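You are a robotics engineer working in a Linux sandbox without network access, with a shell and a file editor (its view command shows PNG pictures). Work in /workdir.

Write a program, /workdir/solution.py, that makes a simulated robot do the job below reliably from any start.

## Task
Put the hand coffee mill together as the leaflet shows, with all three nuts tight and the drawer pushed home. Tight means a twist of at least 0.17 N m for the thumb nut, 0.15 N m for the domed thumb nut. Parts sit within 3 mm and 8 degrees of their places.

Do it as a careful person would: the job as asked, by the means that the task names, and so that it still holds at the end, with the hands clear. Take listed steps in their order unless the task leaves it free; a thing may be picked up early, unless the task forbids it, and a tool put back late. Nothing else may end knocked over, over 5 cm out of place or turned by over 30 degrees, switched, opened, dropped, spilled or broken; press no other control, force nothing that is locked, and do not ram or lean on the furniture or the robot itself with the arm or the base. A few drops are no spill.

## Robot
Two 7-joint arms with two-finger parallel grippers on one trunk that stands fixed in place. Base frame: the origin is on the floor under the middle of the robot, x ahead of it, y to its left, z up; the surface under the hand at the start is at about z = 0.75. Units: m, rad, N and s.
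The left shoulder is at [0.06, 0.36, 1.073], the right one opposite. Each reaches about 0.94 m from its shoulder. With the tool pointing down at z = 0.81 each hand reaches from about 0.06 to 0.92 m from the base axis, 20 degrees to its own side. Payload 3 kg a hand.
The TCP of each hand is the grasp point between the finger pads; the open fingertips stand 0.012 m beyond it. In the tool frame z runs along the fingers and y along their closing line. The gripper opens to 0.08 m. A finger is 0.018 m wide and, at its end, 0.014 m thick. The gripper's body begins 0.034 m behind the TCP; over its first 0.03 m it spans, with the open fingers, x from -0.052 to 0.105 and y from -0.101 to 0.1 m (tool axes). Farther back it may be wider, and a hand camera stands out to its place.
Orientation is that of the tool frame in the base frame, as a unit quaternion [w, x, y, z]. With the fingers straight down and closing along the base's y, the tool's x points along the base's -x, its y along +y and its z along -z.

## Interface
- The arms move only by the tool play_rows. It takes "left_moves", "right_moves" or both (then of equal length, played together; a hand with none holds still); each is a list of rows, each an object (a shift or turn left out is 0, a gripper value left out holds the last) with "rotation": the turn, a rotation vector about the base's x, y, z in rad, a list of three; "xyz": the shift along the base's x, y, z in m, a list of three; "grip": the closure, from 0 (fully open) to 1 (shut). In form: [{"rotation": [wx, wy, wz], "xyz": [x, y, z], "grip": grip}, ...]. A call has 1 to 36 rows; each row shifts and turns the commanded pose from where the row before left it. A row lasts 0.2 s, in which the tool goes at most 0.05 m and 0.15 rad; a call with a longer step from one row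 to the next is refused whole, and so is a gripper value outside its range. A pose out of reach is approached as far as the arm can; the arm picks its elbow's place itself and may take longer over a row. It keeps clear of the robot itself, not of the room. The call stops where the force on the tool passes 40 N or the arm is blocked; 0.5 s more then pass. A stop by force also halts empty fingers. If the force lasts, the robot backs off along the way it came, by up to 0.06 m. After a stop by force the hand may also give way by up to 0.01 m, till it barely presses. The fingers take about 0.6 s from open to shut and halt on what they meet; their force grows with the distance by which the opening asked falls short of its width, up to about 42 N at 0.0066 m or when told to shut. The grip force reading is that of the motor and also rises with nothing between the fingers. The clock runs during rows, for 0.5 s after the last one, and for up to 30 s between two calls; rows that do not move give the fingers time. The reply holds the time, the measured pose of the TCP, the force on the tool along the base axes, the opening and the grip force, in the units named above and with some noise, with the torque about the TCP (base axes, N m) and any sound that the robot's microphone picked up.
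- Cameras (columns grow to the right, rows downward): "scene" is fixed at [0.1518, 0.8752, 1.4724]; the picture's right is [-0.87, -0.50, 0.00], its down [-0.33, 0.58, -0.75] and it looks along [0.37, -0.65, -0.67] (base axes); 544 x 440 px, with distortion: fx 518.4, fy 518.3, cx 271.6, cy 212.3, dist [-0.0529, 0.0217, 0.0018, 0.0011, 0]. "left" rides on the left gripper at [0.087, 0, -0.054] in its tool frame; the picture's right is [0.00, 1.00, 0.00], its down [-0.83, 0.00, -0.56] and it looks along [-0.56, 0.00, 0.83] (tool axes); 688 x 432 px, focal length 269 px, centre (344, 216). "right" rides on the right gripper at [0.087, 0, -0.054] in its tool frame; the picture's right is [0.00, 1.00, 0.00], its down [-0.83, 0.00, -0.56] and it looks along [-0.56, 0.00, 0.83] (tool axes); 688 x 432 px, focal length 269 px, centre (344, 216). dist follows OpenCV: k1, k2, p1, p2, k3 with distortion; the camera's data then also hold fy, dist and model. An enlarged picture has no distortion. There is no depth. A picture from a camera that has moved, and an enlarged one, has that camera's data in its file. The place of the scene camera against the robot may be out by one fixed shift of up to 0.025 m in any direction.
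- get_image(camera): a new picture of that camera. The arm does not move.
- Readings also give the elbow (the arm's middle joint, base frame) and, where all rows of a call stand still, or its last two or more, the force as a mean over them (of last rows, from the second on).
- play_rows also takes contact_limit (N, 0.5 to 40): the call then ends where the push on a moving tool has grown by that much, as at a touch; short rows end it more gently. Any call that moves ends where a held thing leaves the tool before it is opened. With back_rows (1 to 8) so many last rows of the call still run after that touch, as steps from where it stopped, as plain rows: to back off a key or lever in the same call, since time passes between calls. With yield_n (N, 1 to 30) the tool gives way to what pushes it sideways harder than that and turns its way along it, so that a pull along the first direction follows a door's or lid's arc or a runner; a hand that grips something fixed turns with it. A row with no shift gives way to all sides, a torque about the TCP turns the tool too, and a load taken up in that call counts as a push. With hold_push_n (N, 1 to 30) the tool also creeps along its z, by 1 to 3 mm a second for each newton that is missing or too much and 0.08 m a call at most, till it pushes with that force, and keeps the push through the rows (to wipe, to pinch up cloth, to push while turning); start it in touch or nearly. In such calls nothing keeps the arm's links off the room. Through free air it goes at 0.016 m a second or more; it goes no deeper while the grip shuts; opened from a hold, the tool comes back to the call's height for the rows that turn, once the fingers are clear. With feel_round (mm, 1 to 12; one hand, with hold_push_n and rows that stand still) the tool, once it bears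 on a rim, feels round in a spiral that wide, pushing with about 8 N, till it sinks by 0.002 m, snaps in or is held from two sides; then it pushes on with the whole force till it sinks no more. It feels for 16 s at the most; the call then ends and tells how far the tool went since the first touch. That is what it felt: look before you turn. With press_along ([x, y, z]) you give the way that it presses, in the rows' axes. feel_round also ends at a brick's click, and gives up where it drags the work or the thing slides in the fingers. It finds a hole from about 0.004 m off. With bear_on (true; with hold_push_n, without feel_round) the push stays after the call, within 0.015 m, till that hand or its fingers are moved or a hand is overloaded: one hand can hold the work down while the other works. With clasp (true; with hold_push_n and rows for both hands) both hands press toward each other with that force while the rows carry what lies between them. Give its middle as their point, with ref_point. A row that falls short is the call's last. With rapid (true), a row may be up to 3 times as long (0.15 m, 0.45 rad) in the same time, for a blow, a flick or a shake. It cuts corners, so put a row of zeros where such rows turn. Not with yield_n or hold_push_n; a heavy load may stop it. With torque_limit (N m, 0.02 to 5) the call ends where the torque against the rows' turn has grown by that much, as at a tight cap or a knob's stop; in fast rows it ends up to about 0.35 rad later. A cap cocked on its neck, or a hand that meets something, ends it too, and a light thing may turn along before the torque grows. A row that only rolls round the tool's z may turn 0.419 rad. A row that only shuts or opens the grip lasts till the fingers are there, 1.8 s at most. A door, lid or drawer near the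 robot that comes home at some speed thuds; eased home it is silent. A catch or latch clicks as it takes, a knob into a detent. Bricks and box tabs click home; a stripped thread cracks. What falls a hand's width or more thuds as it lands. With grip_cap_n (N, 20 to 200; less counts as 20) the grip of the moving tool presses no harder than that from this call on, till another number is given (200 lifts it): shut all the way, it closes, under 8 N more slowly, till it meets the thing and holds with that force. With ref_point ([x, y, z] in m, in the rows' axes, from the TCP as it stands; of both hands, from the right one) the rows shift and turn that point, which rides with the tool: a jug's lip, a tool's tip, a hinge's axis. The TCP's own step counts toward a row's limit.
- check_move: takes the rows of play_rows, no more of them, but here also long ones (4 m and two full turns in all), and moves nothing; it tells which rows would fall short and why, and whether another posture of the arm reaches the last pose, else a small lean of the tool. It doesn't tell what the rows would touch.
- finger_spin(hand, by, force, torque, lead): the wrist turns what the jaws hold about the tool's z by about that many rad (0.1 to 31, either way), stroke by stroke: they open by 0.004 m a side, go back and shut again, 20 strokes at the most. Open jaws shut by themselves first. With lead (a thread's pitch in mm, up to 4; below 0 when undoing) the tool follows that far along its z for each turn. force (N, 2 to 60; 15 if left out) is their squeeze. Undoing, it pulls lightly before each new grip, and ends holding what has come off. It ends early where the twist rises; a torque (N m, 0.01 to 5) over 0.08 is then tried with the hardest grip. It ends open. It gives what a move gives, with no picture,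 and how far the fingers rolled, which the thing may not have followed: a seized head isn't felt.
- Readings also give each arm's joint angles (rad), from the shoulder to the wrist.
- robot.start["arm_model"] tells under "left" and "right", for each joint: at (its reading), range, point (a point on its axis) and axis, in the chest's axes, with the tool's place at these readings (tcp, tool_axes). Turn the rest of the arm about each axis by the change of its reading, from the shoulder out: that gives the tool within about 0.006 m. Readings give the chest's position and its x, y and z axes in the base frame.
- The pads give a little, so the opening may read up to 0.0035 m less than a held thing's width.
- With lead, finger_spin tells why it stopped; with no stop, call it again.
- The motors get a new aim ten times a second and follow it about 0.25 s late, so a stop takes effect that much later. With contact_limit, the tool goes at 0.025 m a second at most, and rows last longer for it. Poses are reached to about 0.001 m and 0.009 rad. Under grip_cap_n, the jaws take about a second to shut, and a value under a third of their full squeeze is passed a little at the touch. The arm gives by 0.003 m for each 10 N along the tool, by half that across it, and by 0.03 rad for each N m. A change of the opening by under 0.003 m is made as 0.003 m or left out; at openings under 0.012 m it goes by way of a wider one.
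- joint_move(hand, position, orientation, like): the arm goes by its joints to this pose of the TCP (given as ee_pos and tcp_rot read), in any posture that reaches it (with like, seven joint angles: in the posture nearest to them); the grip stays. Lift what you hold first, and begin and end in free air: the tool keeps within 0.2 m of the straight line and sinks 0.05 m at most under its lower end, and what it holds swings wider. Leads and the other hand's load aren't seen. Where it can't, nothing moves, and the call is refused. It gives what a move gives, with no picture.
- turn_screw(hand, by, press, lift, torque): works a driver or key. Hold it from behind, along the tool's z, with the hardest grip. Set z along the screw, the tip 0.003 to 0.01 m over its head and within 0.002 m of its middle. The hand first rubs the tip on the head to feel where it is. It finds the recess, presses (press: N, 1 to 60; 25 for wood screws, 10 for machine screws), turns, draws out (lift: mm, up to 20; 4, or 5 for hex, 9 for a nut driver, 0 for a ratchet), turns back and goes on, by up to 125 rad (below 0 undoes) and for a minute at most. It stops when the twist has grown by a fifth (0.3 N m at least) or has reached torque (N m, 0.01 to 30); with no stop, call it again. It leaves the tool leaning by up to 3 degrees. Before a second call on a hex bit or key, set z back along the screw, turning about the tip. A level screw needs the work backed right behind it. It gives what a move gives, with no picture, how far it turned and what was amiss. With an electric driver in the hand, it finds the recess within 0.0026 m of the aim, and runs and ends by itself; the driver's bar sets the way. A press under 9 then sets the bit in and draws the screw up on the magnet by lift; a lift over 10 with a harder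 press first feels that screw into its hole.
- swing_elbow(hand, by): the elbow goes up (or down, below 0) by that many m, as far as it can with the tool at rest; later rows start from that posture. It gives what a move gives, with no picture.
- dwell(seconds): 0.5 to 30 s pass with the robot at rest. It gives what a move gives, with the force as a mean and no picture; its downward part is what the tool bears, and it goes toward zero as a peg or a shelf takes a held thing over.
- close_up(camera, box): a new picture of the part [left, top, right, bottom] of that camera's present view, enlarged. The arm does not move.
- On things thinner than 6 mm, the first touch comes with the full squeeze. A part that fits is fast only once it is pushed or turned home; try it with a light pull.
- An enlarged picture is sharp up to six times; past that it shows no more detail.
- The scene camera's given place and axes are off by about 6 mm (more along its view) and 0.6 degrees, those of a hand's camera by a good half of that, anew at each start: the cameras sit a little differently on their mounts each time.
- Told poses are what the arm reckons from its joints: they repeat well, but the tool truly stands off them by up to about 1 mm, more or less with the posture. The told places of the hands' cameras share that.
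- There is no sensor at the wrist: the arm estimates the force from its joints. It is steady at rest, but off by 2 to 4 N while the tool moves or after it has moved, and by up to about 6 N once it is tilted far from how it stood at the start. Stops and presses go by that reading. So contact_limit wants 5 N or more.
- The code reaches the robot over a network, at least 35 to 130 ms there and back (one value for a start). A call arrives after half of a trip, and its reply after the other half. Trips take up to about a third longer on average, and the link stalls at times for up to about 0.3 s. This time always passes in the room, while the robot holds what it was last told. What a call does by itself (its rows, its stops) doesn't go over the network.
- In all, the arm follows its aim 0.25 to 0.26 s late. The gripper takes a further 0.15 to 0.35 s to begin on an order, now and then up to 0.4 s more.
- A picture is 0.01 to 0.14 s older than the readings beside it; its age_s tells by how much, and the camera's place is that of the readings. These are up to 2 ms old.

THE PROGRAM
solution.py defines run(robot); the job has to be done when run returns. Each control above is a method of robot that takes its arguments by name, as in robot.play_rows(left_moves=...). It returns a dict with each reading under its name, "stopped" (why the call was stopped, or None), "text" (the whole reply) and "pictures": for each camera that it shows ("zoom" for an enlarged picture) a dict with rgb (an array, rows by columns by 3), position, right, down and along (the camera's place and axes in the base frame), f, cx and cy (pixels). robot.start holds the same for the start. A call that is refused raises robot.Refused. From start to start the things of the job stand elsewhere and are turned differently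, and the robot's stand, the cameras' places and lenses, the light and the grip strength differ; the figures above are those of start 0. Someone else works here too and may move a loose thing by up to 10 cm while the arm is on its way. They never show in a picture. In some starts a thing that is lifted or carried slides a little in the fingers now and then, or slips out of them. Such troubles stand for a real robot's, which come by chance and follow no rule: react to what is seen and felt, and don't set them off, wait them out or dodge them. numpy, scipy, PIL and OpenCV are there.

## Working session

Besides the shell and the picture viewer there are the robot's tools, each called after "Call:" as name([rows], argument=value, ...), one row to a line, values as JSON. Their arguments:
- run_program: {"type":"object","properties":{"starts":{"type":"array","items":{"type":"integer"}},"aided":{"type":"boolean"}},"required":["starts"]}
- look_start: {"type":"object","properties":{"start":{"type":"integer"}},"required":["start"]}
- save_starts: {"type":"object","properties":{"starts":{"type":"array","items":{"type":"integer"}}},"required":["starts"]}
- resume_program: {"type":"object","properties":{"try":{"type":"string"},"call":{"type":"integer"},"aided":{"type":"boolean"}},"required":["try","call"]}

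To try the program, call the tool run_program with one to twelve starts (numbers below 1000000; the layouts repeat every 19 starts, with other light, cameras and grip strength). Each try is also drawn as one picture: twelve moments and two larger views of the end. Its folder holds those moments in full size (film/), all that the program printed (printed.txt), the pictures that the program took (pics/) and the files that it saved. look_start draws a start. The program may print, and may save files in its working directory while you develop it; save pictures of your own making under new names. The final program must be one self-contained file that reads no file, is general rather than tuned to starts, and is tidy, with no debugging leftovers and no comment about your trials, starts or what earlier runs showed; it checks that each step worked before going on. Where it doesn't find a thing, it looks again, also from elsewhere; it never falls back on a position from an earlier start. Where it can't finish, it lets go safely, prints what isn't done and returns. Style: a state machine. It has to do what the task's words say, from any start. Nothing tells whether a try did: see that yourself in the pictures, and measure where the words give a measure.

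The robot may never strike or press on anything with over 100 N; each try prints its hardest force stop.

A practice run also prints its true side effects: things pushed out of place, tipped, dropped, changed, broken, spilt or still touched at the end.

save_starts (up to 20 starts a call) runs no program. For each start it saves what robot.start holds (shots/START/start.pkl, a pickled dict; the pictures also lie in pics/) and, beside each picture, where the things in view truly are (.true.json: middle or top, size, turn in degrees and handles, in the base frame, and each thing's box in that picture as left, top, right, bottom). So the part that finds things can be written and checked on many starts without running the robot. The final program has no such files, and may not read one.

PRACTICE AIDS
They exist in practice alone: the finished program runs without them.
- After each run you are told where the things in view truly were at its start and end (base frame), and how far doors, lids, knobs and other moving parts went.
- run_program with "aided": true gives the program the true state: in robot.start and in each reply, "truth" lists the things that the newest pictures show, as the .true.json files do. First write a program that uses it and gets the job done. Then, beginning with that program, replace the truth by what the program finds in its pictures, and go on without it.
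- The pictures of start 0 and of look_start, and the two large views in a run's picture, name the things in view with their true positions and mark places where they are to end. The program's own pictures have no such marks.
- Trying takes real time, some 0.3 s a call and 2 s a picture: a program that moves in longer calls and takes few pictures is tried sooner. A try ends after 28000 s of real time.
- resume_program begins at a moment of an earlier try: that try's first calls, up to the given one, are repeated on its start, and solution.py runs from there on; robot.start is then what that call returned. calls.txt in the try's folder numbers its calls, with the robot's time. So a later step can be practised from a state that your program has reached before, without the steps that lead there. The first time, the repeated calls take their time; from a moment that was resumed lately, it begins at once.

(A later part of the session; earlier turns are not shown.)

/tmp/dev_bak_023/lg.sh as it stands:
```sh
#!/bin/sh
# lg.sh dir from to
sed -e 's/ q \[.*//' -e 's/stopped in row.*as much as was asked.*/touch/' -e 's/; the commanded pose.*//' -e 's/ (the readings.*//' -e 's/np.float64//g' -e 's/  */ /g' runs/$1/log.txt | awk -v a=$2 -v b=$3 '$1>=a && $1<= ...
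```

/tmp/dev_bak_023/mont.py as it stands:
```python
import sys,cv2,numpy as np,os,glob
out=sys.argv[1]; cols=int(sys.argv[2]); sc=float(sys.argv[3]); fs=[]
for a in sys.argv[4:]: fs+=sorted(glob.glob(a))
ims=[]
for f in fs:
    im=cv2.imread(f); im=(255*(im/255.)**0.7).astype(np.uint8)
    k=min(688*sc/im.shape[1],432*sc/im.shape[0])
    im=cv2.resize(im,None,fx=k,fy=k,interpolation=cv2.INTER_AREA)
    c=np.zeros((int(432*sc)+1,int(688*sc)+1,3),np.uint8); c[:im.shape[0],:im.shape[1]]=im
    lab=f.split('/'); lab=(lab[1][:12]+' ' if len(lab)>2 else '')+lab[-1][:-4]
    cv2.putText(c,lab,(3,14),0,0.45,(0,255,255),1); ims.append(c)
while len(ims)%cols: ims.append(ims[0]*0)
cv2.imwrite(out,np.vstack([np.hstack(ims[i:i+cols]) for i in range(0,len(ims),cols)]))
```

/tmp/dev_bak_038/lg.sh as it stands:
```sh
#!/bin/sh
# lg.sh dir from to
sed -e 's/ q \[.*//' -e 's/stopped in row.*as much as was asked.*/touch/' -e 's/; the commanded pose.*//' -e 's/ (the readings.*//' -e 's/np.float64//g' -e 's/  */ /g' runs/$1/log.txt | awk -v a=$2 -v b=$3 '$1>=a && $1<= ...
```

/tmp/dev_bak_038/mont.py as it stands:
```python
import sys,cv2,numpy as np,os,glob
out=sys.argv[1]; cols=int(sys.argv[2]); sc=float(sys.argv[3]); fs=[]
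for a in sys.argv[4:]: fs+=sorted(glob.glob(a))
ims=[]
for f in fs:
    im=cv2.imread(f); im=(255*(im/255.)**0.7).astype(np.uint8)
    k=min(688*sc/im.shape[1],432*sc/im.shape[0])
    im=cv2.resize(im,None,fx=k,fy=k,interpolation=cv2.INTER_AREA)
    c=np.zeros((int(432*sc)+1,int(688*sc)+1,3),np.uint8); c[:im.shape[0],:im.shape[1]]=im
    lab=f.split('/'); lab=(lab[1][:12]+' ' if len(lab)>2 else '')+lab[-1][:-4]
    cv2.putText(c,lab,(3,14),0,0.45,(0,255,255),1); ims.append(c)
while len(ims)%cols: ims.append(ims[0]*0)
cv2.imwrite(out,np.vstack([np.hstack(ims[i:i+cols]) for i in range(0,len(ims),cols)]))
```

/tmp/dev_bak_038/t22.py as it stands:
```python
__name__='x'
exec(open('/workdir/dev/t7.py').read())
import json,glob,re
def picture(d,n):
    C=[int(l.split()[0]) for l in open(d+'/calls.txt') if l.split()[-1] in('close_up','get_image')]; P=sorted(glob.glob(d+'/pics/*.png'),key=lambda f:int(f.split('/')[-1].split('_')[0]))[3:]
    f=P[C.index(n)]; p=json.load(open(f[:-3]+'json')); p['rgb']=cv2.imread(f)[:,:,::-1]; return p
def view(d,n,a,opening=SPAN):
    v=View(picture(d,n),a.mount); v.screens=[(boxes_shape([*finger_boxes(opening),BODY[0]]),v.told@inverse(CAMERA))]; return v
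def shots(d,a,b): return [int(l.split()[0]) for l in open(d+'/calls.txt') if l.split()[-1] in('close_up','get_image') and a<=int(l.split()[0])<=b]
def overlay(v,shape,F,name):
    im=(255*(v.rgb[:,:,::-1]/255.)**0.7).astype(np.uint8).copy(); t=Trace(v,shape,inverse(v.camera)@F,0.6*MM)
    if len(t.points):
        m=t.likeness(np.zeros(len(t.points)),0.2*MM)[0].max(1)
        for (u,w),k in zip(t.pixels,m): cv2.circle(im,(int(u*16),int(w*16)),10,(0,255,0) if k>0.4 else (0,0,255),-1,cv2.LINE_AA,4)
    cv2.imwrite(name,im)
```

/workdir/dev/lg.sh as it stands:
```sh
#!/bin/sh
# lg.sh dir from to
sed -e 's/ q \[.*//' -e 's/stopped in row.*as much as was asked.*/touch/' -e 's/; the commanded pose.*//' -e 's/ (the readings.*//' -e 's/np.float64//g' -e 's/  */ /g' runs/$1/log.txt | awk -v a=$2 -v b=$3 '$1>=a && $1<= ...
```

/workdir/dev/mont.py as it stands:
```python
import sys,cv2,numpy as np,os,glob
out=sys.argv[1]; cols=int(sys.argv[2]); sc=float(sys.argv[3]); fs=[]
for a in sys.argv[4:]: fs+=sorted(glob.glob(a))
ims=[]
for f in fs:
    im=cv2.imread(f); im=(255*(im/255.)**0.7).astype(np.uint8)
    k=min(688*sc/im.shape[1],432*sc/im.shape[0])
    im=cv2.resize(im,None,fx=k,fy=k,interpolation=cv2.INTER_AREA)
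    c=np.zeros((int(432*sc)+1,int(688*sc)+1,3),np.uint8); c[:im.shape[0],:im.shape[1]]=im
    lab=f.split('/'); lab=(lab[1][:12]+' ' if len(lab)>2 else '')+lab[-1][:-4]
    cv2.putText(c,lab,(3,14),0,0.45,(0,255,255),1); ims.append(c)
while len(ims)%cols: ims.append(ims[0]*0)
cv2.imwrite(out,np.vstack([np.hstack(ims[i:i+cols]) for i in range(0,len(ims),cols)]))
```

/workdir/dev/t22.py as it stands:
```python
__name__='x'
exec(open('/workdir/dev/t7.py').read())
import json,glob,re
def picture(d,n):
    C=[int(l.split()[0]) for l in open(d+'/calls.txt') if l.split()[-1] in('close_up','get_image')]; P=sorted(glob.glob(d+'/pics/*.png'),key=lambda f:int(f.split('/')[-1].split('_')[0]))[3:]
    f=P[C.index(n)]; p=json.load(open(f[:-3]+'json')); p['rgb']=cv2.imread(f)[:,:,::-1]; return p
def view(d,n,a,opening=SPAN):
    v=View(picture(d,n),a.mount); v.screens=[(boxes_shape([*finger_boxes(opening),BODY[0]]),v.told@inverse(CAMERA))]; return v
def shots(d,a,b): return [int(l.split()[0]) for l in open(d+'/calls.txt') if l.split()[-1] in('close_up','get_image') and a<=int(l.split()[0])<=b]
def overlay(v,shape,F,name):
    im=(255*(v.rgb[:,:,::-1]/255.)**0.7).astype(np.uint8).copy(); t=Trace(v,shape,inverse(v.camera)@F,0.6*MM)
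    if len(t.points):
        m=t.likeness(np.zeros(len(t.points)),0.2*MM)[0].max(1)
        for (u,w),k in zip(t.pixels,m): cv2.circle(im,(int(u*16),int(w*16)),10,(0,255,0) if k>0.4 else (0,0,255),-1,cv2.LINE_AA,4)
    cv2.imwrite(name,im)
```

```bash
cd /workdir && cat dev/e_find.py; cat dev/z_debug.py
```

```text
# --------------------------------------------------------------------------- searching pictures

CELL = 2 * MM               # the grain of a bird's-eye map
TILE = 24                   # cells that share one template
WAYS = 8                    # edge directions that are told apart


class Rest:
    """One way in which a shape can lie on a level surface, and how it then looks from each side."""

    def __init__(self, shape, up, symmetry):
        self.shape, self.up = shape, up
        tipped = Rotation.align_vectors([Z], [up])[0].as_matrix()
        cloud = shape.cloud @ tipped.T
        low, high = cloud.min(0), cloud.max(0)
        self.frame = pose(-np.array([*(low + high)[:2] / 2, low[2]]), tipped)
        self.radius = np.linalg.norm(carry(self.frame, shape.cloud)[:, :2], axis=1).max()
        period = 2 * math.pi / (symmetry if abs(up[2]) > 0.99 else 1)
        count = math.ceil(period * self.radius / (3.5 * CELL))
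        self.yaws = np.arange(count) * period / count
        self.height = np.median(carry(self.frame, shape.points)[:, 2])
        self._looks = {}

    def look(self, slant, side):
        """Some of the edge points, with their directions, as seen at this slant from this side."""
        key = (min(round(slant / 0.25), 4), round(side / (math.pi / 8)) % 16)
        if key not in self._looks:
            eye = turn(Z * key[1] * math.pi / 8) @ turn(Y * max(0.25 * key[0], 0.05)) @ Z * 0.45
            points, tangents = self.shape.edges(carry(inverse(self.frame), eye))
            some = np.linspace(0, len(points) - 1, 56).astype(int)
            self._looks[key] = carry(self.frame, points[some]), tangents[some] @ self.frame[:3, :3].T
        return self._looks[key]


def ranked(findings):
    """Findings that begin with their scores, the best first."""
    return sorted(findings, key=lambda finding: -finding[0])


def thinned(ups, symmetry, angle):
    """Those directions in a shape's axes that differ by an angle from all before them, given its symmetry."""
    spins, kept = np.array([turn(Z * k * 2 * math.pi / symmetry) for k in range(symmetry)]), []
    for up in ups:
        if all((spins @ up @ other).max() < math.cos(angle) for other in kept):
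            kept.append(up)
    return kept


def stable_ups(shape):
    """The directions, in the shape's axes, that point up when it lies at rest; the lowest ways to lie come first."""
    faces, middle = ConvexHull(shape.cloud).equations, shape.cloud.mean(0)
    heights = -(faces[:, :3] @ middle + faces[:, 3])
    return [-faces[i, :3] for i in np.argsort(heights)
            if (faces[:, :3] @ (middle + faces[i, :3] * heights[i]) + faces[:, 3]).max() < 0.02 * MM]


def edge_layers(view, height, corner, size):
    """A bird's-eye map of the plane at a height that tells, for each direction, where edges run that way."""
    xs, ys = (corner[i] + CELL * np.arange(size[i]) for i in (0, 1))
    pixels = view.project(np.stack([*np.meshgrid(xs, ys, indexing="ij"), np.full(size, height)], -1))
    image = view.sample(pixels, int(np.clip(math.log2(CELL * view.f / (view.camera[2, 3] - height)), 0, 3)))
    dx, dy = (cv2.Sobel(image, -1, *order, scale=1 / 8) for order in ((0, 1), (1, 0)))
    xx, xy, yy = (dx * dx).sum(2), (dx * dy).sum(2), (dy * dy).sum(2)
    shown = view.inside(pixels) & (cv2.remap(view.unexplained, pixels.astype(np.float32), None, cv2.INTER_NEAREST) > 0)
    strength = shown * (xx + yy) / (xx + yy + 0.012 ** 2)
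    layers = []
    for angle in np.arange(WAYS) * math.pi / WAYS:
        c, s = math.cos(angle), math.sin(angle)
        share = (s * s * xx - 2 * s * c * xy + c * c * yy) / (xx + yy + 1e-12)
        layer = (strength * share ** 5).astype(np.float32)
        layers.append((layer + 2 * cv2.dilate(layer, np.ones((3, 3)))) / 3)
    return np.array(layers)


def edge_map(view, *plane):
    """The layers of the edges that have come since an earlier view, if there is one, with tangles played down."""
    layers = edge_layers(view, *plane)
    if view.earlier:
        layers = np.maximum(layers - edge_layers(view.earlier, *plane), 0)
    return (100 * (layers - 0.8 * layers.mean(0))).astype(np.int8)


def scan(views, rest, surface, area, each=1):
    """The likeliest poses, with their scores, of a shape that lies in this way within an area (low, high): so many
    for each tile."""
    height, pad = surface + rest.height, int(rest.radius / CELL) + 50
    tiles = np.ceil((area[1] - area[0]) / (TILE * CELL)).astype(int)
    corner, spins = area[0] - pad * CELL, np.array([turn(Z * yaw) for yaw in rest.yaws])
    maps = [edge_map(view, height, corner, tuple(tiles * TILE + 2 * pad)) for view in views]
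    maps = [np.lib.stride_tricks.sliding_window_view(edges, (TILE, TILE), (1, 2)) for edges in maps]

    def likeness(eye, windows, middle):
        """How well one view bears the shape out, for each of its turns and each cell of a tile."""
        sight = eye - middle
        slant, side = math.acos(unit(sight)[2]), math.atan2(sight[1], sight[0])
        looks = np.array([rest.look(slant, side - yaw) for yaw in rest.yaws]) @ spins.transpose(0, 2, 1)[:, None]
        rays = np.stack([looks[:, 0], looks[:, 0] + looks[:, 1] * MM]) - sight
        spots = eye[:2] + rays[..., :2] * (height - eye[2]) / rays[..., 2:]
        run = spots[1] - spots[0]
        way = np.round(np.arctan2(run[..., 1], run[..., 0]) * WAYS / math.pi).astype(int) % WAYS
        cells = np.clip(np.round((spots[0] - corner) / CELL - TILE / 2), 0, np.array(windows.shape[1:3]) - 1).astype(int)
        return windows[way, cells[..., 0], cells[..., 1]].sum(1, dtype=np.int16).clip(0) / (100 * way.shape[1])

    found = []
    for tile in np.ndindex(*tiles):
        middle = np.array([*area[0] + (np.array(tile) + 0.5) * TILE * CELL, surface])
        scores = sum(likeness(view.camera[:3, 3], windows, middle) ** 2 for view, windows in zip(views, maps)
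                     if view.inside(view.project(middle + Z * rest.height), -20))
        for k in np.argsort(-scores.max((1, 2)))[:each] if np.any(scores) else ():
            cell = np.array(divmod(scores[k].argmax(), TILE))
            place = middle + np.array([*(cell - TILE / 2) * CELL, 0])
            found.append((math.sqrt(scores[k].max()), pose(place, spins[k]) @ rest.frame))
    return ranked(found)[:14]


def relief(views):
    """Points on whatever stands above the table, from pictures taken a little apart at one height."""
    def local_mean(values):
        return cv2.blur(values, (5, 5))

    lead = views[0]
    images = [view.reduced(0) / cv2.GaussianBlur(view.reduced(0) + 0.02, (0, 0), 5) for view in views]
    images = [image * view.unmasked[..., None] for view, image in zip(views, images)]
    power = local_mean(((images[0] - local_mean(images[0])) ** 2).sum(2)) + 1e-3
    lens = np.array([[lead.f, 0, lead.centre[0]], [0, lead.f, lead.centre[1]], [0, 0, 1]])
    rays, eye = lead.camera[:3, :3] @ np.linalg.inv(lens), lead.camera[:3, 3]
    drops = 1 / np.arange(1 / (eye[2] - TABLE + 0.03), 1 / (eye[2] - TABLE - 0.28), 0.035)

    def warped(view, image, drop):
        warp = lens @ view.camera[:3, :3].T @ (rays - np.outer(eye - view.camera[:3, 3], rays[2]) / drop)
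        return cv2.warpPerspective(image, warp, power.shape[::-1], flags=cv2.WARP_INVERSE_MAP | cv2.INTER_LINEAR)

    costs = np.zeros((len(drops), *power.shape), np.uint8)
    for layer, drop in zip(costs, drops):
        misfit = sum((warped(view, image, drop) - images[0]) ** 2 for view, image in zip(views[1:], images[1:]))
        layer[:] = np.minimum(60 * local_mean(cv2.transform(misfit, np.ones((1, 3)))) / power, 255)
    open_below = cv2.erode(np.min([warped(view, view.unmasked, eye[2] - TABLE) for view in views], 0), np.ones((5, 5)))
    best, least = costs.argmin(0), costs.min(0)
    for near in range(-4, 5):
        np.put_along_axis(costs, np.clip(best + near, 0, len(drops) - 1)[None], 255, 0)
    sure = (costs.min(0) > 2.0 * least + 6) & (least < 60) & (open_below > 0)
    best = cv2.filterSpeckles(np.where(sure, best, -9).astype(np.int16), -9, 50, 1)[0]
    rows, columns = np.nonzero(best >= 0)
    pixels = np.stack([columns, rows, np.ones(len(rows))], 1)
    nearness, flat = 1 / drops[best[rows, columns]], 1 / (eye[2] - TABLE)
    bias = np.zeros(3)
    for band in (0.1, 0.06, 0.04, 0.03):
        table = np.abs(nearness - flat - pixels @ bias) < band
        bias = np.linalg.lstsq(pixels[table], nearness[table] - flat, rcond=None)[0]
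    ways = pixels @ rays.T
    points = eye - ways / (ways[:, 2] * (nearness - pixels @ bias))[:, None]
    return points[points[:, 2] > TABLE + 0.011]


def skyline(points):
    """A cloud over the tops and down the sides of whatever the points lie on."""
    gap, low, size = 6 * MM, np.array([0.1, -0.7]), (170, 280)
    cells = np.round((points[:, :2] - low) / gap).astype(int)
    within = ((cells >= 0) & (cells < size)).all(1)
    tops, counts = np.zeros(size, np.float32), np.zeros(size)
    np.maximum.at(tops, tuple(cells[within].T), points[within, 2] - TABLE)
    np.add.at(counts, tuple(cells[within].T), 1)
    tops = cv2.morphologyEx(tops * (counts > 5), cv2.MORPH_CLOSE, np.ones((7, 7)))
    count, islands = cv2.connectedComponents(cv2.dilate((tops > 0).astype(np.uint8), np.ones((3, 3))))
    cores = cv2.erode(tops, np.ones((3, 3))) > 0
    tops[np.bincount(islands[cores], minlength=count)[islands] == 0] = 0
    summits = (tops > 0.07) & (tops > cv2.dilate(tops, np.ones((11, 11))) - 0.015)
    tops[summits] += 0.035              # a clear top, such as a bottle's neck, does not show in the pictures
    feet, cloud = cv2.erode(tops, np.ones((3, 3))), []
    for under in np.arange(0, 0.34, 2 * gap):
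        cells = np.argwhere((tops > 0) & (tops - under >= feet))
        cloud.append(np.column_stack([low + gap * cells, TABLE + tops[tuple(cells.T)] - under]))
    return np.vstack(cloud)


# ---- development only
import pickle, time, traceback, sys
_LOG=open('log.txt','w',buffering=1); _N=[0]; _T=[0.0]; _C=[0]; _J=[None]; _TAG=['']; _CAP=[1900]
def log(*a): print('%6.1f c%d'%(_T[0],_C[0]),*a,file=_LOG)
def fmt(T): return '[%.1f %.1f %.1f] y%.1f t%.1f'%(*(T[:3,3]/MM),math.degrees(yaw_of(T)),math.degrees(tilt_of(T)))
def _draw(placed,tag):
    ims={}
    for view,shape,rel in placed:
        if id(view) not in ims: ims[id(view)]=(255*(view.rgb[:,:,::-1]/255.)**0.7).astype(np.uint8).copy()
        im=ims[id(view)]; t=Trace(view,shape,rel,0.6*MM)
        if len(t.points):
            m=t.likeness(np.zeros(len(t.points)),0.2*MM)[0].max(1)
            for (u,v),k in zip(t.pixels,m): cv2.circle(im,(int(u*16),int(v*16)),12,(0,255,0) if k>0.4 else (0,0,255),-1,cv2.LINE_AA,4)
    for k,im in enumerate(ims.values()): cv2.imwrite('d%03d_%s%d.jpg'%(_N[0],tag,k),im,[1,80])
    _N[0]+=1
def _name(shape):
    j=_J[0]; return next((p.name.split()[0] for p in j.bench.parts if p.shape is shape),'square')
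_locate=locate
def locate(shapes,views,guess,leeway,reach):
    f,m=_locate(shapes,views,guess,leeway,reach); who=sys._getframe(1).f_code.co_name
    if who=='fit': who=sys._getframe(2).f_code.co_name
    if who not in('spot','<listcomp>','<genexpr>','sight_square','best_of') and _J[0].bench.case.frame is not None:
        b=_J[0].bench; n=_name(shapes[0]); rel=inverse(b.case.frame)@f
        if who=='match' and sys._getframe(2).f_locals['best']>m and sys._getframe(2).f_locals['guess'] is not sys._getframe(2).f_locals['guesses'][0]: return f,m
        log('   fit d%03d'%_N[0],who,n,'met %.2f'%m,'d',((f[:3,3]-guess[:3,3])/MM).round(1),np.degrees(turn_between(guess,f)).round(1),fmt(f) if n=='case' or np.linalg.norm(rel[:2,3])>.2 else 'rel '+fmt(rel))
        _draw(laid(shapes,views,f),n)
    elif who=='sight_square': _J[0]._sq=(views,shapes); _J[0]._sqm=getattr(_J[0],'_sqm',[])[-3:]+[round(m,2)]
    return f,m
def _after(cls,name,fn):
    old=getattr(cls,name)
    def new(self,*a,**k):
        r=old(self,*a,**k); fn(self,r,*a,**k); return r
    setattr(cls,name,new)
def _sq(c,r,arm):
    f=c.bench.spindle.frame@pose(Z*SQUARE*MM); log('   square d%03d'%_N[0],[float(x) for x in _J[0]._sqm],r,fmt(inverse(c.bench.case.frame)@f)); _draw(laid(_J[0]._sq[1],_J[0]._sq[0],f),'square')
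_after(Crew,'sight_square',_sq)
def _spot(c,r,part,views,*a):
    white=c.bench.left.white
    log('   spot',part.name,' | '.join('%.2f %s'%(s,fmt(f)) for s,f in r[:(5 if part.tint is None else 3)]),'tint',[np.round(t,2).tolist() for t in [v.tint(part.shape,r[0][1],white) for v in views] if t is not None][:2] if r else '')
_after(Crew,'spot',_spot)
def _mo(c,r,part,views,guesses):
    guess=guesses[0]
    log('   make_out d%03d'%_N[0],part.name,'met %.2f ev %.0f'%(r[1],evidence(part.shape,views,r[0])/MM),fmt(guess),'->',fmt(r[0])); _draw(laid([part.shape],views,r[0]),'ex')
_after(Crew,'make_out',_mo)
def _cal(c,r,arm,views,*a):
    P=laid([c.bench.case.shape],views,c.bench.case.frame)
    log('   calib',arm.side,(arm.mount[:3,3]/MM).round(2),turn_between(np.eye(4),arm.mount).round(4),'met %.2f'%support(P),fmt(c.bench.case.frame))
_after(Crew,'calibrate',_cal)
def _ori(c,r,views):
    f=c.bench.case.frame; F=[f@pose(yaw=k*math.pi/2) for k in range(4)]
    log('   orient',fmt(f),'tops',[round(float(support(laid([c.bench.case.shape],views,g))),2) for g in F[:2]],'fronts',[round((matches(laid([c.opening],views,g))-.3).sum()) for g in F])
_after(Crew,'orient_case',_ori)
_after(Arm,'feel',lambda a,r,t,*x:log('   feel short %.1f'%(r/MM),'F',a.reading[a.side+'_ft_force'],'side',((a.tool[:3,3]-t[:3,3])/MM).round(1)))
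_after(Arm,'grip',lambda a,r,o:log('   grip %.1f'%(a.opening/MM),a.reading[a.side+'_finger_force']))
_travel=Crew.travel
def travel(c,arm,goal,*a):
    t0,q0=arm.tool,arm.joints
    try: _travel(c,arm,goal,*a)
    except Setback as e:
        log('   travel:',e,'from',fmt(t0),'h%.2f'%heading_of(t0),q0.round(2).tolist(),'to',fmt(goal),'h%.2f'%heading_of(goal),'now',fmt(arm.tool)); _save(_J[0],'plan'); raise
Crew.travel=travel
_after(Arm,'wriggle',lambda a,r,t,*x:log('   wriggle short %.1f'%(r/MM),'F',a.reading[a.side+'_ft_force'],'side',((a.tool[:3,3]-t[:3,3])/MM).round(1)))
_follow=Arm.follow
def follow(a,poses,*x,**k):
    tr=a.track(poses) if len(poses)>6 else None; _follow(a,poses,*x,**k)
    if tr and (np.abs(tr[-1]-a.joints).max()>.15): log('   track',tr[-1].round(2),'real',a.joints.round(2))
Arm.follow=follow
_call=Arm.call
def _tour(c,r,steps):
    if len(steps)>1: pickle.dump(([[dict(rgb=cv2.imencode('.png',v.rgb)[1],told=v.told,f=v.f,centre=v.centre) for v in g] for g in r],_J[0]._start.get('truth')),open('tour.pk','wb'))
_after(Crew,'tour',_tour)
TIME_ALLOWED=1700; SETBACKS_A_STEP=8
def call(self,name,**k):
    _C[0]+=1; t0=_T[0]
    if _T[0]>_CAP[0] or _C[0]>1800: raise KeyboardInterrupt('cap')
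    try: r=getattr(self.robot,name)(**k)
    except self.robot.Refused as e: log('   REFUSED',name,e); raise Refused(f'{name} was refused: {e}')
    _T[0]=r.get('t',_T[0])
    if r.get('stopped') or name in('joint_move','swing_elbow','finger_spin'): log('   call',name,'%.1fs'%(_T[0]-t0),r.get('stopped'),r.get('fingers rolled',''),'q',np.round(r.get(self.side+'_joint angles',[]),2).tolist())
    if f'{self.side}_ee_pos' in r: self.reading=r
    if 'left the tool' in (r.get('stopped') or ''): raise Dropped('the part slipped out of the fingers')
    return r
Arm.call=call
def _wrap(name):
    old=getattr(Job,name)
    def new(self):
        t0=time.process_time(); m=self.move
        log(name.upper(),self.step.name)
        _save(self,name)
        try: r=old(self)
        except Setback as e: log('  SETBACK',e); raise
        except Exception: log('  SETBACK ERROR',traceback.format_exc()); raise
        if name=='plan' and r is State.GRASP:
            m=self.move; t=m.hold.part.frame@m.hold.grip; g=m.goal@m.hold.grip
            log('  move',m.hold.arm.side,m.hold.part.name,'at',fmt(m.hold.part.frame),'h%.1f>%.1f lean %.2f>%.2f'%(heading_of(t),heading_of(g),math.atan2(t[2,0],-t[2,2]),math.atan2(g[2,0],-g[2,2])),'fit' if m.fitting else 'to '+fmt(m.goal),'cpu %.1f'%(time.process_time()-t0))
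        return r
    setattr(Job,name,new)
def _save(j,name):
    if name=='plan':
        b=j.bench
        pickle.dump(dict(fixed=b.fixed.astype(np.float32),parts=[(p.frame,p.known,p.mounted,p.done,p.spoilt) for p in b.parts],arms=[(a.mount,a.calibrated,{k:v for k,v in a.reading.items() if k not in('pictures','truth')}) for a in b.arms],start=None),open('st%03d.pk'%_C[0],'wb'))
for _s in State:
    if _s is not State.END: _wrap(_s.name.lower())
def run(robot):
    j=_J[0]=Job(robot); j._start=robot.start; pickle.dump(robot.start,open('start.pk','wb'))
    try: j.run()
    except BaseException: log(traceback.format_exc()); print(traceback.format_exc()[-600:])
    log('END cpu %.0f'%time.process_time())
```

```bash
cd /workdir && grep -n "travel:" runs/040_start203/log.txt | cut -c1-260 | head -8; grep -n "c249 \|c250 " runs/040_start203/log.txt | cut -c1-200 | head; ls runs/040_start203 | head -20
```

```text
61: 169.1 c105    travel: let go on purpose from [489.6 222.7 807.0] y54.8 t134.1 h-2.18 [0.54, 0.35, -0.03, 2.45, -1.34, 0.81, -0.48] to [663.1 207.7 965.0] y-163.0 t133.6 h0.30 now [653.8 208.3 975.0] y-170.4 t133.7
140: 414.5 c223    travel: let go on purpose from [543.6 113.5 788.9] y-119.9 t179.7 h1.05 [0.53, 0.49, -0.05, 2.23, 0.05, 0.42, 1.48] to [665.6 86.0 922.2] y-162.7 t179.5 h0.30 now [648.4 89.4 869.3] y-156.5 t179.6
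171: 488.0 c265    travel: the right arm finds no way from [675.2 218.2 1012.3] y32.2 t162.8 h-2.58 [0.67, 0.98, 0.2, 0.81, -0.24, 1.08, -2.86] to [162.2 319.1 952.3] y-142.9 t180.0 h0.65 now [214.1 307.7 960.8] y-125.3 t178.1
175: 491.2 c268    travel: the right arm finds no way from [214.1 307.7 960.8] y-125.3 t178.1 h0.95 [0.66, 0.74, 0.88, 1.56, -0.58, 1.16, 0.71] to [148.7 347.0 952.3] y-165.4 t180.0 h0.25 now [203.6 314.5 970.1] y-132.4 t178.3
177: 492.1 c269    travel: the right arm finds no way from [203.6 314.5 970.1] y-132.4 t178.3 h0.83 [0.56, 0.89, 1.1, 1.51, -0.79, 1.27, 0.94] to [185.3 298.5 952.3] y-120.4 t180.0 h1.04 now [203.4 314.5 970.0] y-132.4 t178.3
179: 492.9 c270    travel: the right arm finds no way from [203.4 314.5 970.0] y-132.4 t178.3 h0.83 [0.56, 0.89, 1.1, 1.51, -0.79, 1.27, 0.94] to [247.7 290.7 952.3] y-73.8 t180.0 h1.85 now [203.4 314.5 970.0] y-132.4 t178.3
181: 493.7 c271    travel: the right arm finds no way from [203.4 314.5 970.0] y-132.4 t178.3 h0.83 [0.56, 0.89, 1.1, 1.51, -0.79, 1.27, 0.94] to [216.8 288.0 952.3] y-96.3 t180.0 h1.46 now [203.4 314.5 970.0] y-132.4 t178.3
183: 494.6 c272    travel: the right arm finds no way from [203.4 314.5 970.0] y-132.4 t178.3 h0.83 [0.56, 0.89, 1.1, 1.51, -0.79, 1.27, 0.94] to [187.3 297.4 952.3] y-118.8 t180.0 h1.07 now [203.4 314.5 970.0] y-132.4 t178.3
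161: 446.2 c249    make_out d048 first thumb nut met 0.00 ev 51 [388.4 204.1 768.1] y154.0 t112.6 -> [395.9 196.4 746.6] y-172.0 t38.6
calls.txt
d000_case0.jpg
d001_case0.jpg
d002_case0.jpg
d003_case0.jpg
d004_spindle0.jpg
d005_spindle0.jpg
d006_spindle0.jpg
d007_case0.jpg
d008_spindle0.jpg
d009_case0.jpg
d010_case0.jpg
d011_spindle0.jpg
d012_ring0.jpg
d013_ring0.jpg
d014_ex0.jpg
d014_ex1.jpg
d015_ex0.jpg
d015_ex1.jpg
d016_ex0.jpg
```

```bash
cd /workdir && sh dev/lg.sh 040_start203 395 500 220 | head -70; sed -n 1,40p dev/t34.py
```

```text
 397.7 c207 feel short 1.2 F [0.2, -0.2, 0.8] side [-0.2 -0.4 1.2]
 398.6 c208 grip 31.1 0.0
 400.9 c210 CHECK hopper
 400.9 c211 fit d040 sight_case case met 0.90 d [-0.1 0.2 -0.3] [-0. 0. 0.1] [662.8 209.7 749.9] y-57.8 t0.0
 400.9 c212 fit d041 match hopper met 0.74 d [-0.2 -0.5 0.4] [-0. 0.2 0. ] rel [0.3 -0.5 87.6] y-134.9 t0.2
 400.9 c212 PLAN hopper
 400.9 c212 move left first thumb nut at [544.4 112.2 749.9] y0.0 t0.0 h1.0>0.3 lean 0.00>0.00 fit cpu 0.7
 400.9 c212 GRASP first thumb nut
 405.1 c214 fit d042 match first met 0.82 d [-0.1 0.3 0.5] [-0. -0. -0.] rel [19.2 -152.1 0.5] y57.8 t0.1
 407.5 c216 feel short 0.3 F [-0.3, -1.2, 0.2] side [0.3 0.4 0.3]
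 410.9 c220 grip 24.1 33.2
 411.8 c222 fit d043 match first met 0.84 d [-0.9 -0.2 0.3] [-0.4 0.1 -0. ] rel [18.1 -152.9 20.6] y57.8 t0.4
 411.8 c222 CARRY first thumb nut
 414.5 c223 LET GO first thumb nut row 8 of 11 [647.7 89.4 850.9] y-36.6 t0.2
 414.5 c223 travel: let go on purpose from [543.6 113.5 788.9] y-119.9 t179.7 h1.05 [0.53, 0.49, -0.05, 2.23, 0.05, 0.42, 1.48] to [665.6 86.0 922.2] y-162.7 t179.5 h0.30 now [648.4 89.4 869.3] y-156.5 t179.6
 414.5 c223 SETBACK let go on purpose
 414.5 c223 RECOVER first thumb nut
 414.5 c223 PLAN first thumb nut
 414.5 c223 FIND first thumb nut
 419.0 c227 make_out d044 first thumb nut met 0.70 ev 205 [647.7 89.4 750.0] y-36.6 t0.2 -> [633.3 65.1 768.0] y-180.0 t179.3
 419.0 c227 PLAN first thumb nut
 419.0 c227 move left first thumb nut at [633.3 65.1 768.0] y-180.0 t179.3 h0.5>0.5 lean -0.30>0.88 to [387.1 204.2 768.1] y154.1 t112.6 cpu 0.6
 419.0 c227 GRASP first thumb nut
 424.7 c229 fit d045 match first met 0.77 d [-0.8 -0.2 0.7] [ 0.4 -0. 0. ] rel [106.4 -102.8 18.8] y-122.2 t179.4
 427.1 c231 feel short 0.7 F [0.1, -0.6, -0.1] side [0.1 0.4 0.7]
 430.7 c235 grip 24.1 33.1
 431.7 c237 fit d046 match first met 0.69 d [-0.1 0. 0.3] [-0.2 -0.4 -0. ] rel [106.5 -102.7 39.5] y-122.2 t179.0
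 431.7 c237 CARRY first thumb nut
 434.6 c238 SET_DOWN first thumb nut
 434.6 c239 fit d047 match first met 0.72 d [-0.3 0.3 -0.4] [ 0. 0.7 -0.9] [386.2 203.2 782.7] y153.2 t112.3
 438.4 c243 feel short 1.6 F [1.4, -2.0, -0.3] side [0.5 0. 1.6]
 439.5 c244 grip 34.0 0.0
 440.7 c245 PLAN first thumb nut
 440.7 c245 FIND first thumb nut
 446.2 c249 make_out d048 first thumb nut met 0.00 ev 51 [388.4 204.1 768.1] y154.0 t112.6 -> [395.9 196.4 746.6] y-172.0 t38.6
 453.5 c251 spot first thumb nut 0.16 [231.6 373.6 762.3] y-42.7 t90.0 | 0.16 [385.5 196.5 750.0] y-0.0 t0.0 | 0.16 [213.3 369.1 762.4] y131.8 t90.0 tint [[0.26, -0.34]]
 453.5 c251 spot first thumb nut 0.05 [568.6 226.3 869.4] y179.9 t176.2 | 0.05 [568.6 155.3 862.7] y-9.6 t86.8 | 0.03 [593.1 172.1 856.3] y140.3 t62.0 tint [[0.18, -0.7]]
 453.5 c251 spot first thumb nut 0.12 [715.6 411.4 769.6] y-107.9 t122.4 | 0.09 [703.1 411.5 771.3] y-24.6 t139.5 | 0.07 [690.4 373.4 766.7] y175.6 t106.3 tint [[0.21, -0.31]]
 468.0 c254 call swing_elbow 1.6s None 
 473.9 c259 call swing_elbow 1.2s None 
 480.2 c262 call swing_elbow 1.2s None 
 480.2 c263 calib right [ 2.84 -1.54 5.46] [0.0021 0.0035 0.0026] met 0.68 [662.9 208.7 750.4] y-57.9 t0.0
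 487.1 c264 track [ 1.54 0.54 -0.15 1.62 0.09 0.99 0.72] real [ 0.66 0.74 0.88 1.56 -0.58 1.16 0.71]
 488.0 c265 call swing_elbow 0.9s None 
 488.0 c265 travel: the right arm finds no way from [675.2 218.2 1012.3] y32.2 t162.8 h-2.58 [0.67, 0.98, 0.2, 0.81, -0.24, 1.08, -2.86] to [162.2 319.1 952.3] y-142.9 t180.0 h0.65 now [214.1 307.7 960.8] y-125.3 t178.1
 489.4 c266 track [ 0.9 0.76 0.74 1.45 -0.54 1.13 1.47] real [ 0.57 0.9 1.1 1.52 -0.8 1.26 0.95]
 490.2 c267 call swing_elbow 0.8s None 
 491.2 c268 track [-0.11 0.53 1.69 1.94 -0.52 1.33 0.91] real [ 0.56 0.89 1.1 1.51 -0.79 1.27 0.94]
 491.2 c268 travel: the right arm finds no way from [214.1 307.7 960.8] y-125.3 t178.1 h0.95 [0.66, 0.74, 0.88, 1.56, -0.58, 1.16, 0.71] to [148.7 347.0 952.3] y-165.4 t180.0 h0.25 now [203.6 314.5 970.1] y-132.4 t178.3
 492.1 c269 track [-0.11 0.52 1.69 1.94 -0.51 1.33 0.9 ] real [ 0.56 0.89 1.1 1.51 -0.79 1.27 0.94]
 492.1 c269 travel: the right arm finds no way from [203.6 314.5 970.1] y-132.4 t178.3 h0.83 [0.56, 0.89, 1.1, 1.51, -0.79, 1.27, 0.94] to [185.3 298.5 952.3] y-120.4 t180.0 h1.04 now [203.4 314.5 970.0] y-132.4 t178.3
 492.9 c270 track [-0.11 0.52 1.69 1.94 -0.51 1.33 0.9 ] real [ 0.56 0.89 1.1 1.51 -0.79 1.27 0.94]
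 492.9 c270 travel: the right arm finds no way from [203.4 314.5 970.0] y-132.4 t178.3 h0.83 [0.56, 0.89, 1.1, 1.51, -0.79, 1.27, 0.94] to [247.7 290.7 952.3] y-73.8 t180.0 h1.85 now [203.4 314.5 970.0] y-132.4 t178.3
 493.7 c271 track [-0.11 0.52 1.69 1.94 -0.51 1.33 0.9 ] real [ 0.56 0.89 1.1 1.51 -0.79 1.27 0.94]
 493.7 c271 travel: the right arm finds no way from [203.4 314.5 970.0] y-132.4 t178.3 h0.83 [0.56, 0.89, 1.1, 1.51, -0.79, 1.27, 0.94] to [216.8 288.0 952.3] y-96.3 t180.0 h1.46 now [203.4 314.5 970.0] y-132.4 t178.3
 494.6 c272 track [-0.11 0.52 1.69 1.94 -0.51 1.33 0.9 ] real [ 0.56 0.89 1.1 1.51 -0.79 1.27 0.94]
 494.6 c272 travel: the right arm finds no way from [203.4 314.5 970.0] y-132.4 t178.3 h0.83 [0.56, 0.89, 1.1, 1.51, -0.79, 1.27, 0.94] to [187.3 297.4 952.3] y-118.8 t180.0 h1.07 now [203.4 314.5 970.0] y-132.4 t178.3
 495.5 c273 track [-0.11 0.52 1.69 1.94 -0.51 1.33 0.9 ] real [ 0.56 0.89 1.1 1.51 -0.79 1.27 0.94]
 495.5 c273 travel: the right arm finds no way from [203.4 314.5 970.0] y-132.4 t178.3 h0.83 [0.56, 0.89, 1.1, 1.51, -0.79, 1.27, 0.94] to [350.0 -450.0 1150.0] y180.0 t180.0 h-0.00 now [203.4 314.5 970.0] y-132.4 t178.3
 495.5 c273 SETBACK the right arm finds no way
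 495.5 c273 RECOVER first thumb nut
 495.5 c273 PLAN first thumb nut
 495.5 c273 FIND first thumb nut
 496.6 c274 track [-0.11 0.52 1.69 1.94 -0.51 1.33 0.9 ] real [ 0.56 0.89 1.1 1.51 -0.79 1.27 0.94]
 496.6 c274 travel: the right arm finds no way from [203.4 314.5 970.0] y-132.4 t178.3 h0.83 [0.56, 0.89, 1.1, 1.51, -0.79, 1.27, 0.94] to [350.0 -450.0 1150.0] y180.0 t180.0 h-0.00 now [203.4 314.5 970.0] y-132.4 t178.3
 496.6 c274 SETBACK the right arm finds no way
 496.6 c274 RECOVER first thumb nut
 496.6 c274 PLAN first thumb nut
 496.6 c274 FIND first thumb nut
 497.6 c275 track [-0.11 0.52 1.69 1.94 -0.51 1.33 0.9 ] real [ 0.56 0.89 1.1 1.51 -0.79 1.27 0.94]
exec(open('/workdir/dev/t22.py').read())
for a in sys.argv[1:]:
    d,n=a.split(':'); d='runs/'+d; n=int(n)
    l=[l for l in open(d+'/log.txt') if ' c%d '%n in l and 'make_out' in l][0]
    name=re.search(r'make_out d\d+ (.*) met',l)[1]; g=np.array(re.search(r'\[(.*?)\]',l)[1].split(),float)*MM
    st=max(k for k in (int(f[-6:-3]) for f in glob.glob(d+'/st[0-9]*.pk')) if k<=n)
    c,b=load(d,st); p=next(p for p in b.parts if p.name==name); p.known=False
    best=None
    T=load(d,min(k for k in (int(f[-6:-3]) for f in glob.glob(d+'/st[0-9]*.pk')) if k>=n))[1].parts[b.parts.index(p)].frame
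    if len(a)%1==0 and T is not None and p.name in('crank','spindle','drawer'): g=p.middle(T)-p.middle(np.eye(4))+(.008,-.006,0)
    for arm in b.arms:
        if not arm.calibrated: continue
        V=[c.screened(view(d,k,arm)) for k in shots(d,n-8,n)][-2:]
        t0=time.time(); f,m=c.make_out(p,V,[pose((*g[:2],TABLE))])
        if best is None or m>best[1]: best=f,m,time.time()-t0,distinctness(p.shape,V,f),evidence(p.shape,V,f)/MM
    print(a,name,'old',l.split('met')[1][:5],l.split('->')[1].strip(),'| new %.2f'%best[1],fmt(best[0]),'%.1fs dist %.2f evid %.0f'%best[2:])
```

```bash
cd /workdir && grep -n "LET GO drawer" runs/040_start205/log.txt | cut -c1-60; t=$(grep "LET GO drawer" runs/040_start205/log.txt | awk '{print int($1)}'); sh dev/lg.sh 040_start205 $t $((t+260)) 170 | grep -v "track\|swing_elbow" | head -50; ls runs/040_start205/film; ls runs/040_start205/*.png
```

```text
274: 625.6 c400    LET GO drawer row 13 of 22 [429.3 28.6 95
 625.6 c400 LET GO drawer row 13 of 22 [429.3 28.6 953.8] y-52.1 t0.2
 625.6 c400 travel: let go on purpose from [568.5 284.3 806.0] y174.7 t162.7 h-0.09 [0.9, 1.23, 0.1, 0.83, -0.43, 0.97, 1.25] to [426.2 -98.5 807.0] y-124.4 t162.9 h0.97 
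 625.6 c400 SETBACK let go on purpose
 625.6 c400 RECOVER drawer
 625.6 c400 PLAN drawer
 625.6 c400 FIND drawer
 638.5 c405 make_out d089 drawer met 0.71 ev 419 [429.3 28.6 750.1] y-52.1 t0.2 -> [470.4 5.6 775.9] y143.8 t86.7
 638.5 c405 PLAN drawer
 638.5 c405 SHOVE drawer
 662.2 c408 feel short -0.3 F [1.0, -2.3, 1.2] side [ 0.9 0.5 -0.3]
 664.8 c409 feel short 0.1 F [2.3, -2.1, 1.0] side [-0.4 -0.2 -0.1]
 666.0 c410 SETBACK no hand could take it as it lay
 666.0 c410 RECOVER drawer
 666.0 c410 PLAN drawer
 666.0 c410 FIND drawer
 673.2 c414 make_out d090 drawer met 0.42 ev 340 [451.3 51.8 775.9] y143.8 t86.7 -> [480.5 154.7 794.8] y94.3 t72.8
 708.5 c426 spot drawer 0.09 [440.6 113.6 866.0] y55.4 t90.0 | 0.06 [289.7 131.3 793.1] y88.5 t90.0 | 0.05 [290.1 20.0 793.9] y87.9 t89.9 tint [[0.01, -0.01], [0.19, -0.0
 741.1 c438 spot drawer 0.07 [584.9 120.3 793.5] y141.9 t89.8 | 0.07 [594.3 114.5 794.2] y144.1 t89.9 | 0.07 [650.9 515.7 795.0] y84.8 t89.7 tint [[0.4, -0.37], [0.22, -0
 741.1 c438 SETBACK the drawer is nowhere to be seen
 741.1 c438 RECOVER drawer
 741.1 c438 PLAN drawer
 741.1 c438 FIND drawer
 786.4 c450 spot drawer 0.13 [538.6 -2.5 793.7] y-35.2 t90.0 | 0.09 [544.4 67.8 777.5] y54.4 t90.0 | 0.06 [610.9 91.4 793.9] y50.3 t90.0 tint [[-0.05, 0.05], [0.3, -0.21]
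 818.4 c454 make_out d091 drawer met 0.59 ev 18 [538.6 -2.5 793.7] y-35.2 t90.0 -> [530.9 39.8 795.6] y56.1 t84.5
 818.4 c454 SETBACK the drawer is nowhere to be seen
 818.4 c454 RECOVER drawer
 818.4 c454 PLAN drawer
 818.4 c454 SURVEY drawer
 864.4 c490 spot case 0.25 [500.8 75.9 749.0] y55.8 t0.1 | 0.17 [504.6 81.8 748.1] y146.0 t0.1 | 0.08 [582.7 512.5 750.4] y0.3 t0.0 tint [[0.41, -0.25], [0.2, -0.1]]
 864.4 c490 orient [500.8 75.9 749.0] y-34.2 t0.0 tops [0.53, 0.52] fronts [-14, -11, -28, -16]
00_0s.png
01_25s.png
02_64s.png
03_142s.png
04_180s.png
05_248s.png
06_308s.png
07_388s.png
08_485s.png
09_670s.png
10_858s.png
11_1053s.png
runs/040_start205/film.png
```

```bash
cd /workdir && python3 dev/mont.py /tmp/m.png 2 1.0 runs/040_start205/film/08_485s.png runs/040_start205/film/09_670s.png runs/040_start205/d089_ex0.jpg runs/040_start205/d089_ex1.jpg
```

```text
(no output)
```

View /tmp/m.png

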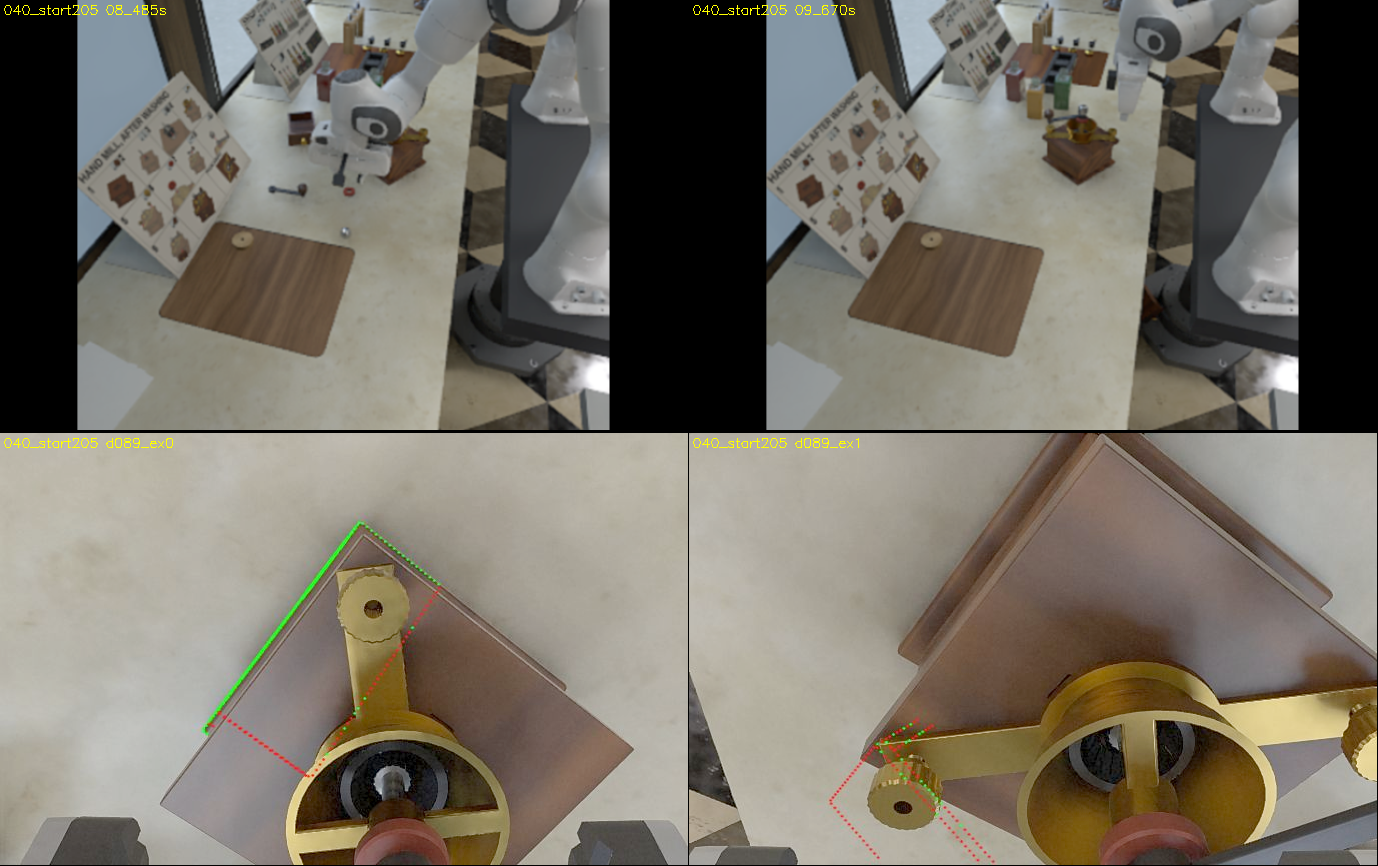

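```bash
cd /workdir && for s in 202:hopper 204:drawer; do d=040_start${s%:*}; t=$(grep "LET GO ${s#*:}" runs/$d/log.txt | awk '{print int($1)}'); sh dev/lg.sh $d $t $((t+200)) 210 | grep -v "track\|swing_elbow\|RECOVER\|PLAN\|travel" | head -16; done; cat dev/t22.py
```

```text
 244.8 c152 LET GO hopper row 12 of 17 [626.5 311.6 937.8] y141.2 t0.5
 244.8 c152 SETBACK let go on purpose
 244.8 c152 FIND hopper
 250.5 c156 make_out d029 hopper met 0.29 ev 217 [626.5 311.6 750.3] y141.2 t0.5 -> [581.4 332.8 807.7] y-165.2 t117.3
 290.2 c169 spot hopper 0.05 [584.1 376.4 805.2] y125.1 t156.0 | 0.04 [545.7 351.6 783.6] y-0.6 t79.8 | 0.03 [593.7 353.0 783.4] y4.2 t79.9 tint [[0.35, -0.92], [0.36, -0.68]]
 290.2 c169 spot hopper 0.03 [591.9 365.1 928.6] y-56.9 t153.7 | 0.02 [616.7 341.0 884.4] y-0.5 t82.3 | 0.02 [625.6 406.9 872.9] y91.4 t82.2 tint [[0.33, -1.36], [-0.02, 0.03]]
 290.2 c169 spot hopper 0.10 [564.2 348.9 822.9] y173.2 t84.0 | 0.05 [577.7 428.1 841.3] y61.3 t101.6 | 0.05 [583.7 378.0 780.4] y67.4 t25.8 tint [[0.34, -0.68], [0.28, -0.83]]
 342.2 c181 spot hopper 0.06 [588.2 372.9 804.2] y128.7 t156.1 | 0.04 [581.8 376.6 802.2] y-53.8 t155.9 | 0.04 [578.9 380.0 802.6] y129.5 t155.9 tint [[0.23, -0.74], [0.33, -0.62]]
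 342.2 c181 spot hopper 0.01 [595.1 407.8 888.9] y174.1 t152.6 | 0.00 [591.5 403.4 850.6] y10.0 t1.6 | 0.00 [585.5 356.4 838.5] y109.1 t2.4 tint [[0.14, -0.62], [0.3, -0.3]]
 342.2 c181 spot hopper 0.04 [580.8 366.2 790.5] y132.9 t27.1 | 0.04 [592.3 362.4 809.5] y-66.1 t43.6 | 0.04 [574.2 370.8 832.0] y95.8 t121.7 tint [[0.29, -0.65], [0.39, -0.93]]
 342.2 c181 SETBACK the hopper is nowhere to be seen
 342.2 c181 FIND hopper
 395.4 c193 spot hopper 0.08 [587.6 372.0 806.4] y124.0 t155.8 | 0.05 [587.5 371.3 804.2] y-120.9 t155.9 | 0.05 [577.9 375.2 806.4] y131.4 t156.0 tint [[0.26, -0.66], [0.25, -0.89]]
 395.4 c193 spot hopper 0.03 [579.1 381.4 890.5] y-50.2 t154.8 | 0.03 [578.9 306.6 890.0] y132.5 t157.0 | 0.02 [584.3 346.2 837.6] y108.1 t1.6 tint [[0.27, -0.27], [0.3, -0.47]]
 395.4 c193 spot hopper 0.05 [570.4 383.6 830.3] y115.6 t121.6 | 0.05 [593.0 366.7 811.5] y-61.9 t43.3 | 0.04 [589.9 363.2 815.3] y57.8 t56.0 tint [[0.21, -0.31], [0.34, -0.77]]
 395.4 c193 SETBACK the hopper is nowhere to be seen
 746.2 c421 LET GO drawer row 12 of 19 [516.8 386.4 889.1] y-144.8 t0.2
 746.2 c421 SETBACK let go on purpose
 746.2 c421 FIND drawer
 753.0 c425 make_out d097 drawer met 0.29 ev 308 [516.8 386.4 750.1] y-144.8 t0.2 -> [574.7 342.3 849.0] y-135.6 t145.5
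 789.5 c437 spot drawer 0.08 [548.1 320.3 776.4] y-48.6 t89.7 | 0.05 [534.6 328.4 776.6] y-42.8 t89.8 | 0.04 [588.3 327.1 791.9] y-138.5 t177.0 tint [[0.02, -0.03], [0.32, -0.12]]
 821.9 c449 spot drawer 0.08 [511.2 407.8 791.3] y47.2 t177.1 | 0.07 [517.5 403.7 748.5] y-135.4 t0.0 | 0.06 [498.4 398.0 775.3] y-135.2 t89.8 tint [[0.41, -0.24], [0.41, -0.29]]
 821.9 c449 SETBACK the drawer is nowhere to be seen
 821.9 c449 FIND drawer
 866.4 c461 spot drawer 0.12 [511.5 407.9 791.3] y47.0 t177.0 | 0.08 [503.1 348.7 792.1] y135.8 t177.1 | 0.06 [513.6 410.9 749.4] y-132.3 t0.1 tint [[0.38, -0.27], [0.42, -0.29]]
 900.1 c465 make_out d098 drawer met 0.40 ev 542 [511.5 407.9 791.3] y47.0 t177.0 -> [576.0 375.4 802.8] y-30.7 t117.5
 900.1 c465 SETBACK the drawer is nowhere to be seen
 900.1 c465 FIND drawer
 927.0 c477 spot drawer 0.05 [488.4 333.6 791.2] y137.6 t177.0 | 0.04 [566.8 416.8 792.8] y-44.0 t177.1 | 0.04 [516.8 402.3 790.9] y44.9 t177.1 tint [[0.22, -0.14], [0.25, -0.14]]
 927.0 c477 SETBACK the drawer is nowhere to be seen
 927.0 c477 SURVEY drawer
__name__='x'
exec(open('/workdir/dev/t7.py').read())
import json,glob,re
def picture(d,n):
    C=[int(l.split()[0]) for l in open(d+'/calls.txt') if l.split()[-1] in('close_up','get_image')]; P=sorted(glob.glob(d+'/pics/*.png'),key=lambda f:int(f.split('/')[-1].split('_')[0]))[3:]
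    f=P[C.index(n)]; p=json.load(open(f[:-3]+'json')); p['rgb']=cv2.imread(f)[:,:,::-1]; return p
def view(d,n,a,opening=SPAN):
    v=View(picture(d,n),a.mount); v.screens=[(boxes_shape([*finger_boxes(opening),BODY[0]]),v.told@inverse(CAMERA))]; return v
def shots(d,a,b): return [int(l.split()[0]) for l in open(d+'/calls.txt') if l.split()[-1] in('close_up','get_image') and a<=int(l.split()[0])<=b]
def overlay(v,shape,F,name):
    im=(255*(v.rgb[:,:,::-1]/255.)**0.7).astype(np.uint8).copy(); t=Trace(v,shape,inverse(v.camera)@F,0.6*MM)
    if len(t.points):
        m=t.likeness(np.zeros(len(t.points)),0.2*MM)[0].max(1)
        for (u,w),k in zip(t.pixels,m): cv2.circle(im,(int(u*16),int(w*16)),10,(0,255,0) if k>0.4 else (0,0,255),-1,cv2.LINE_AA,4)
    cv2.imwrite(name,im)
```

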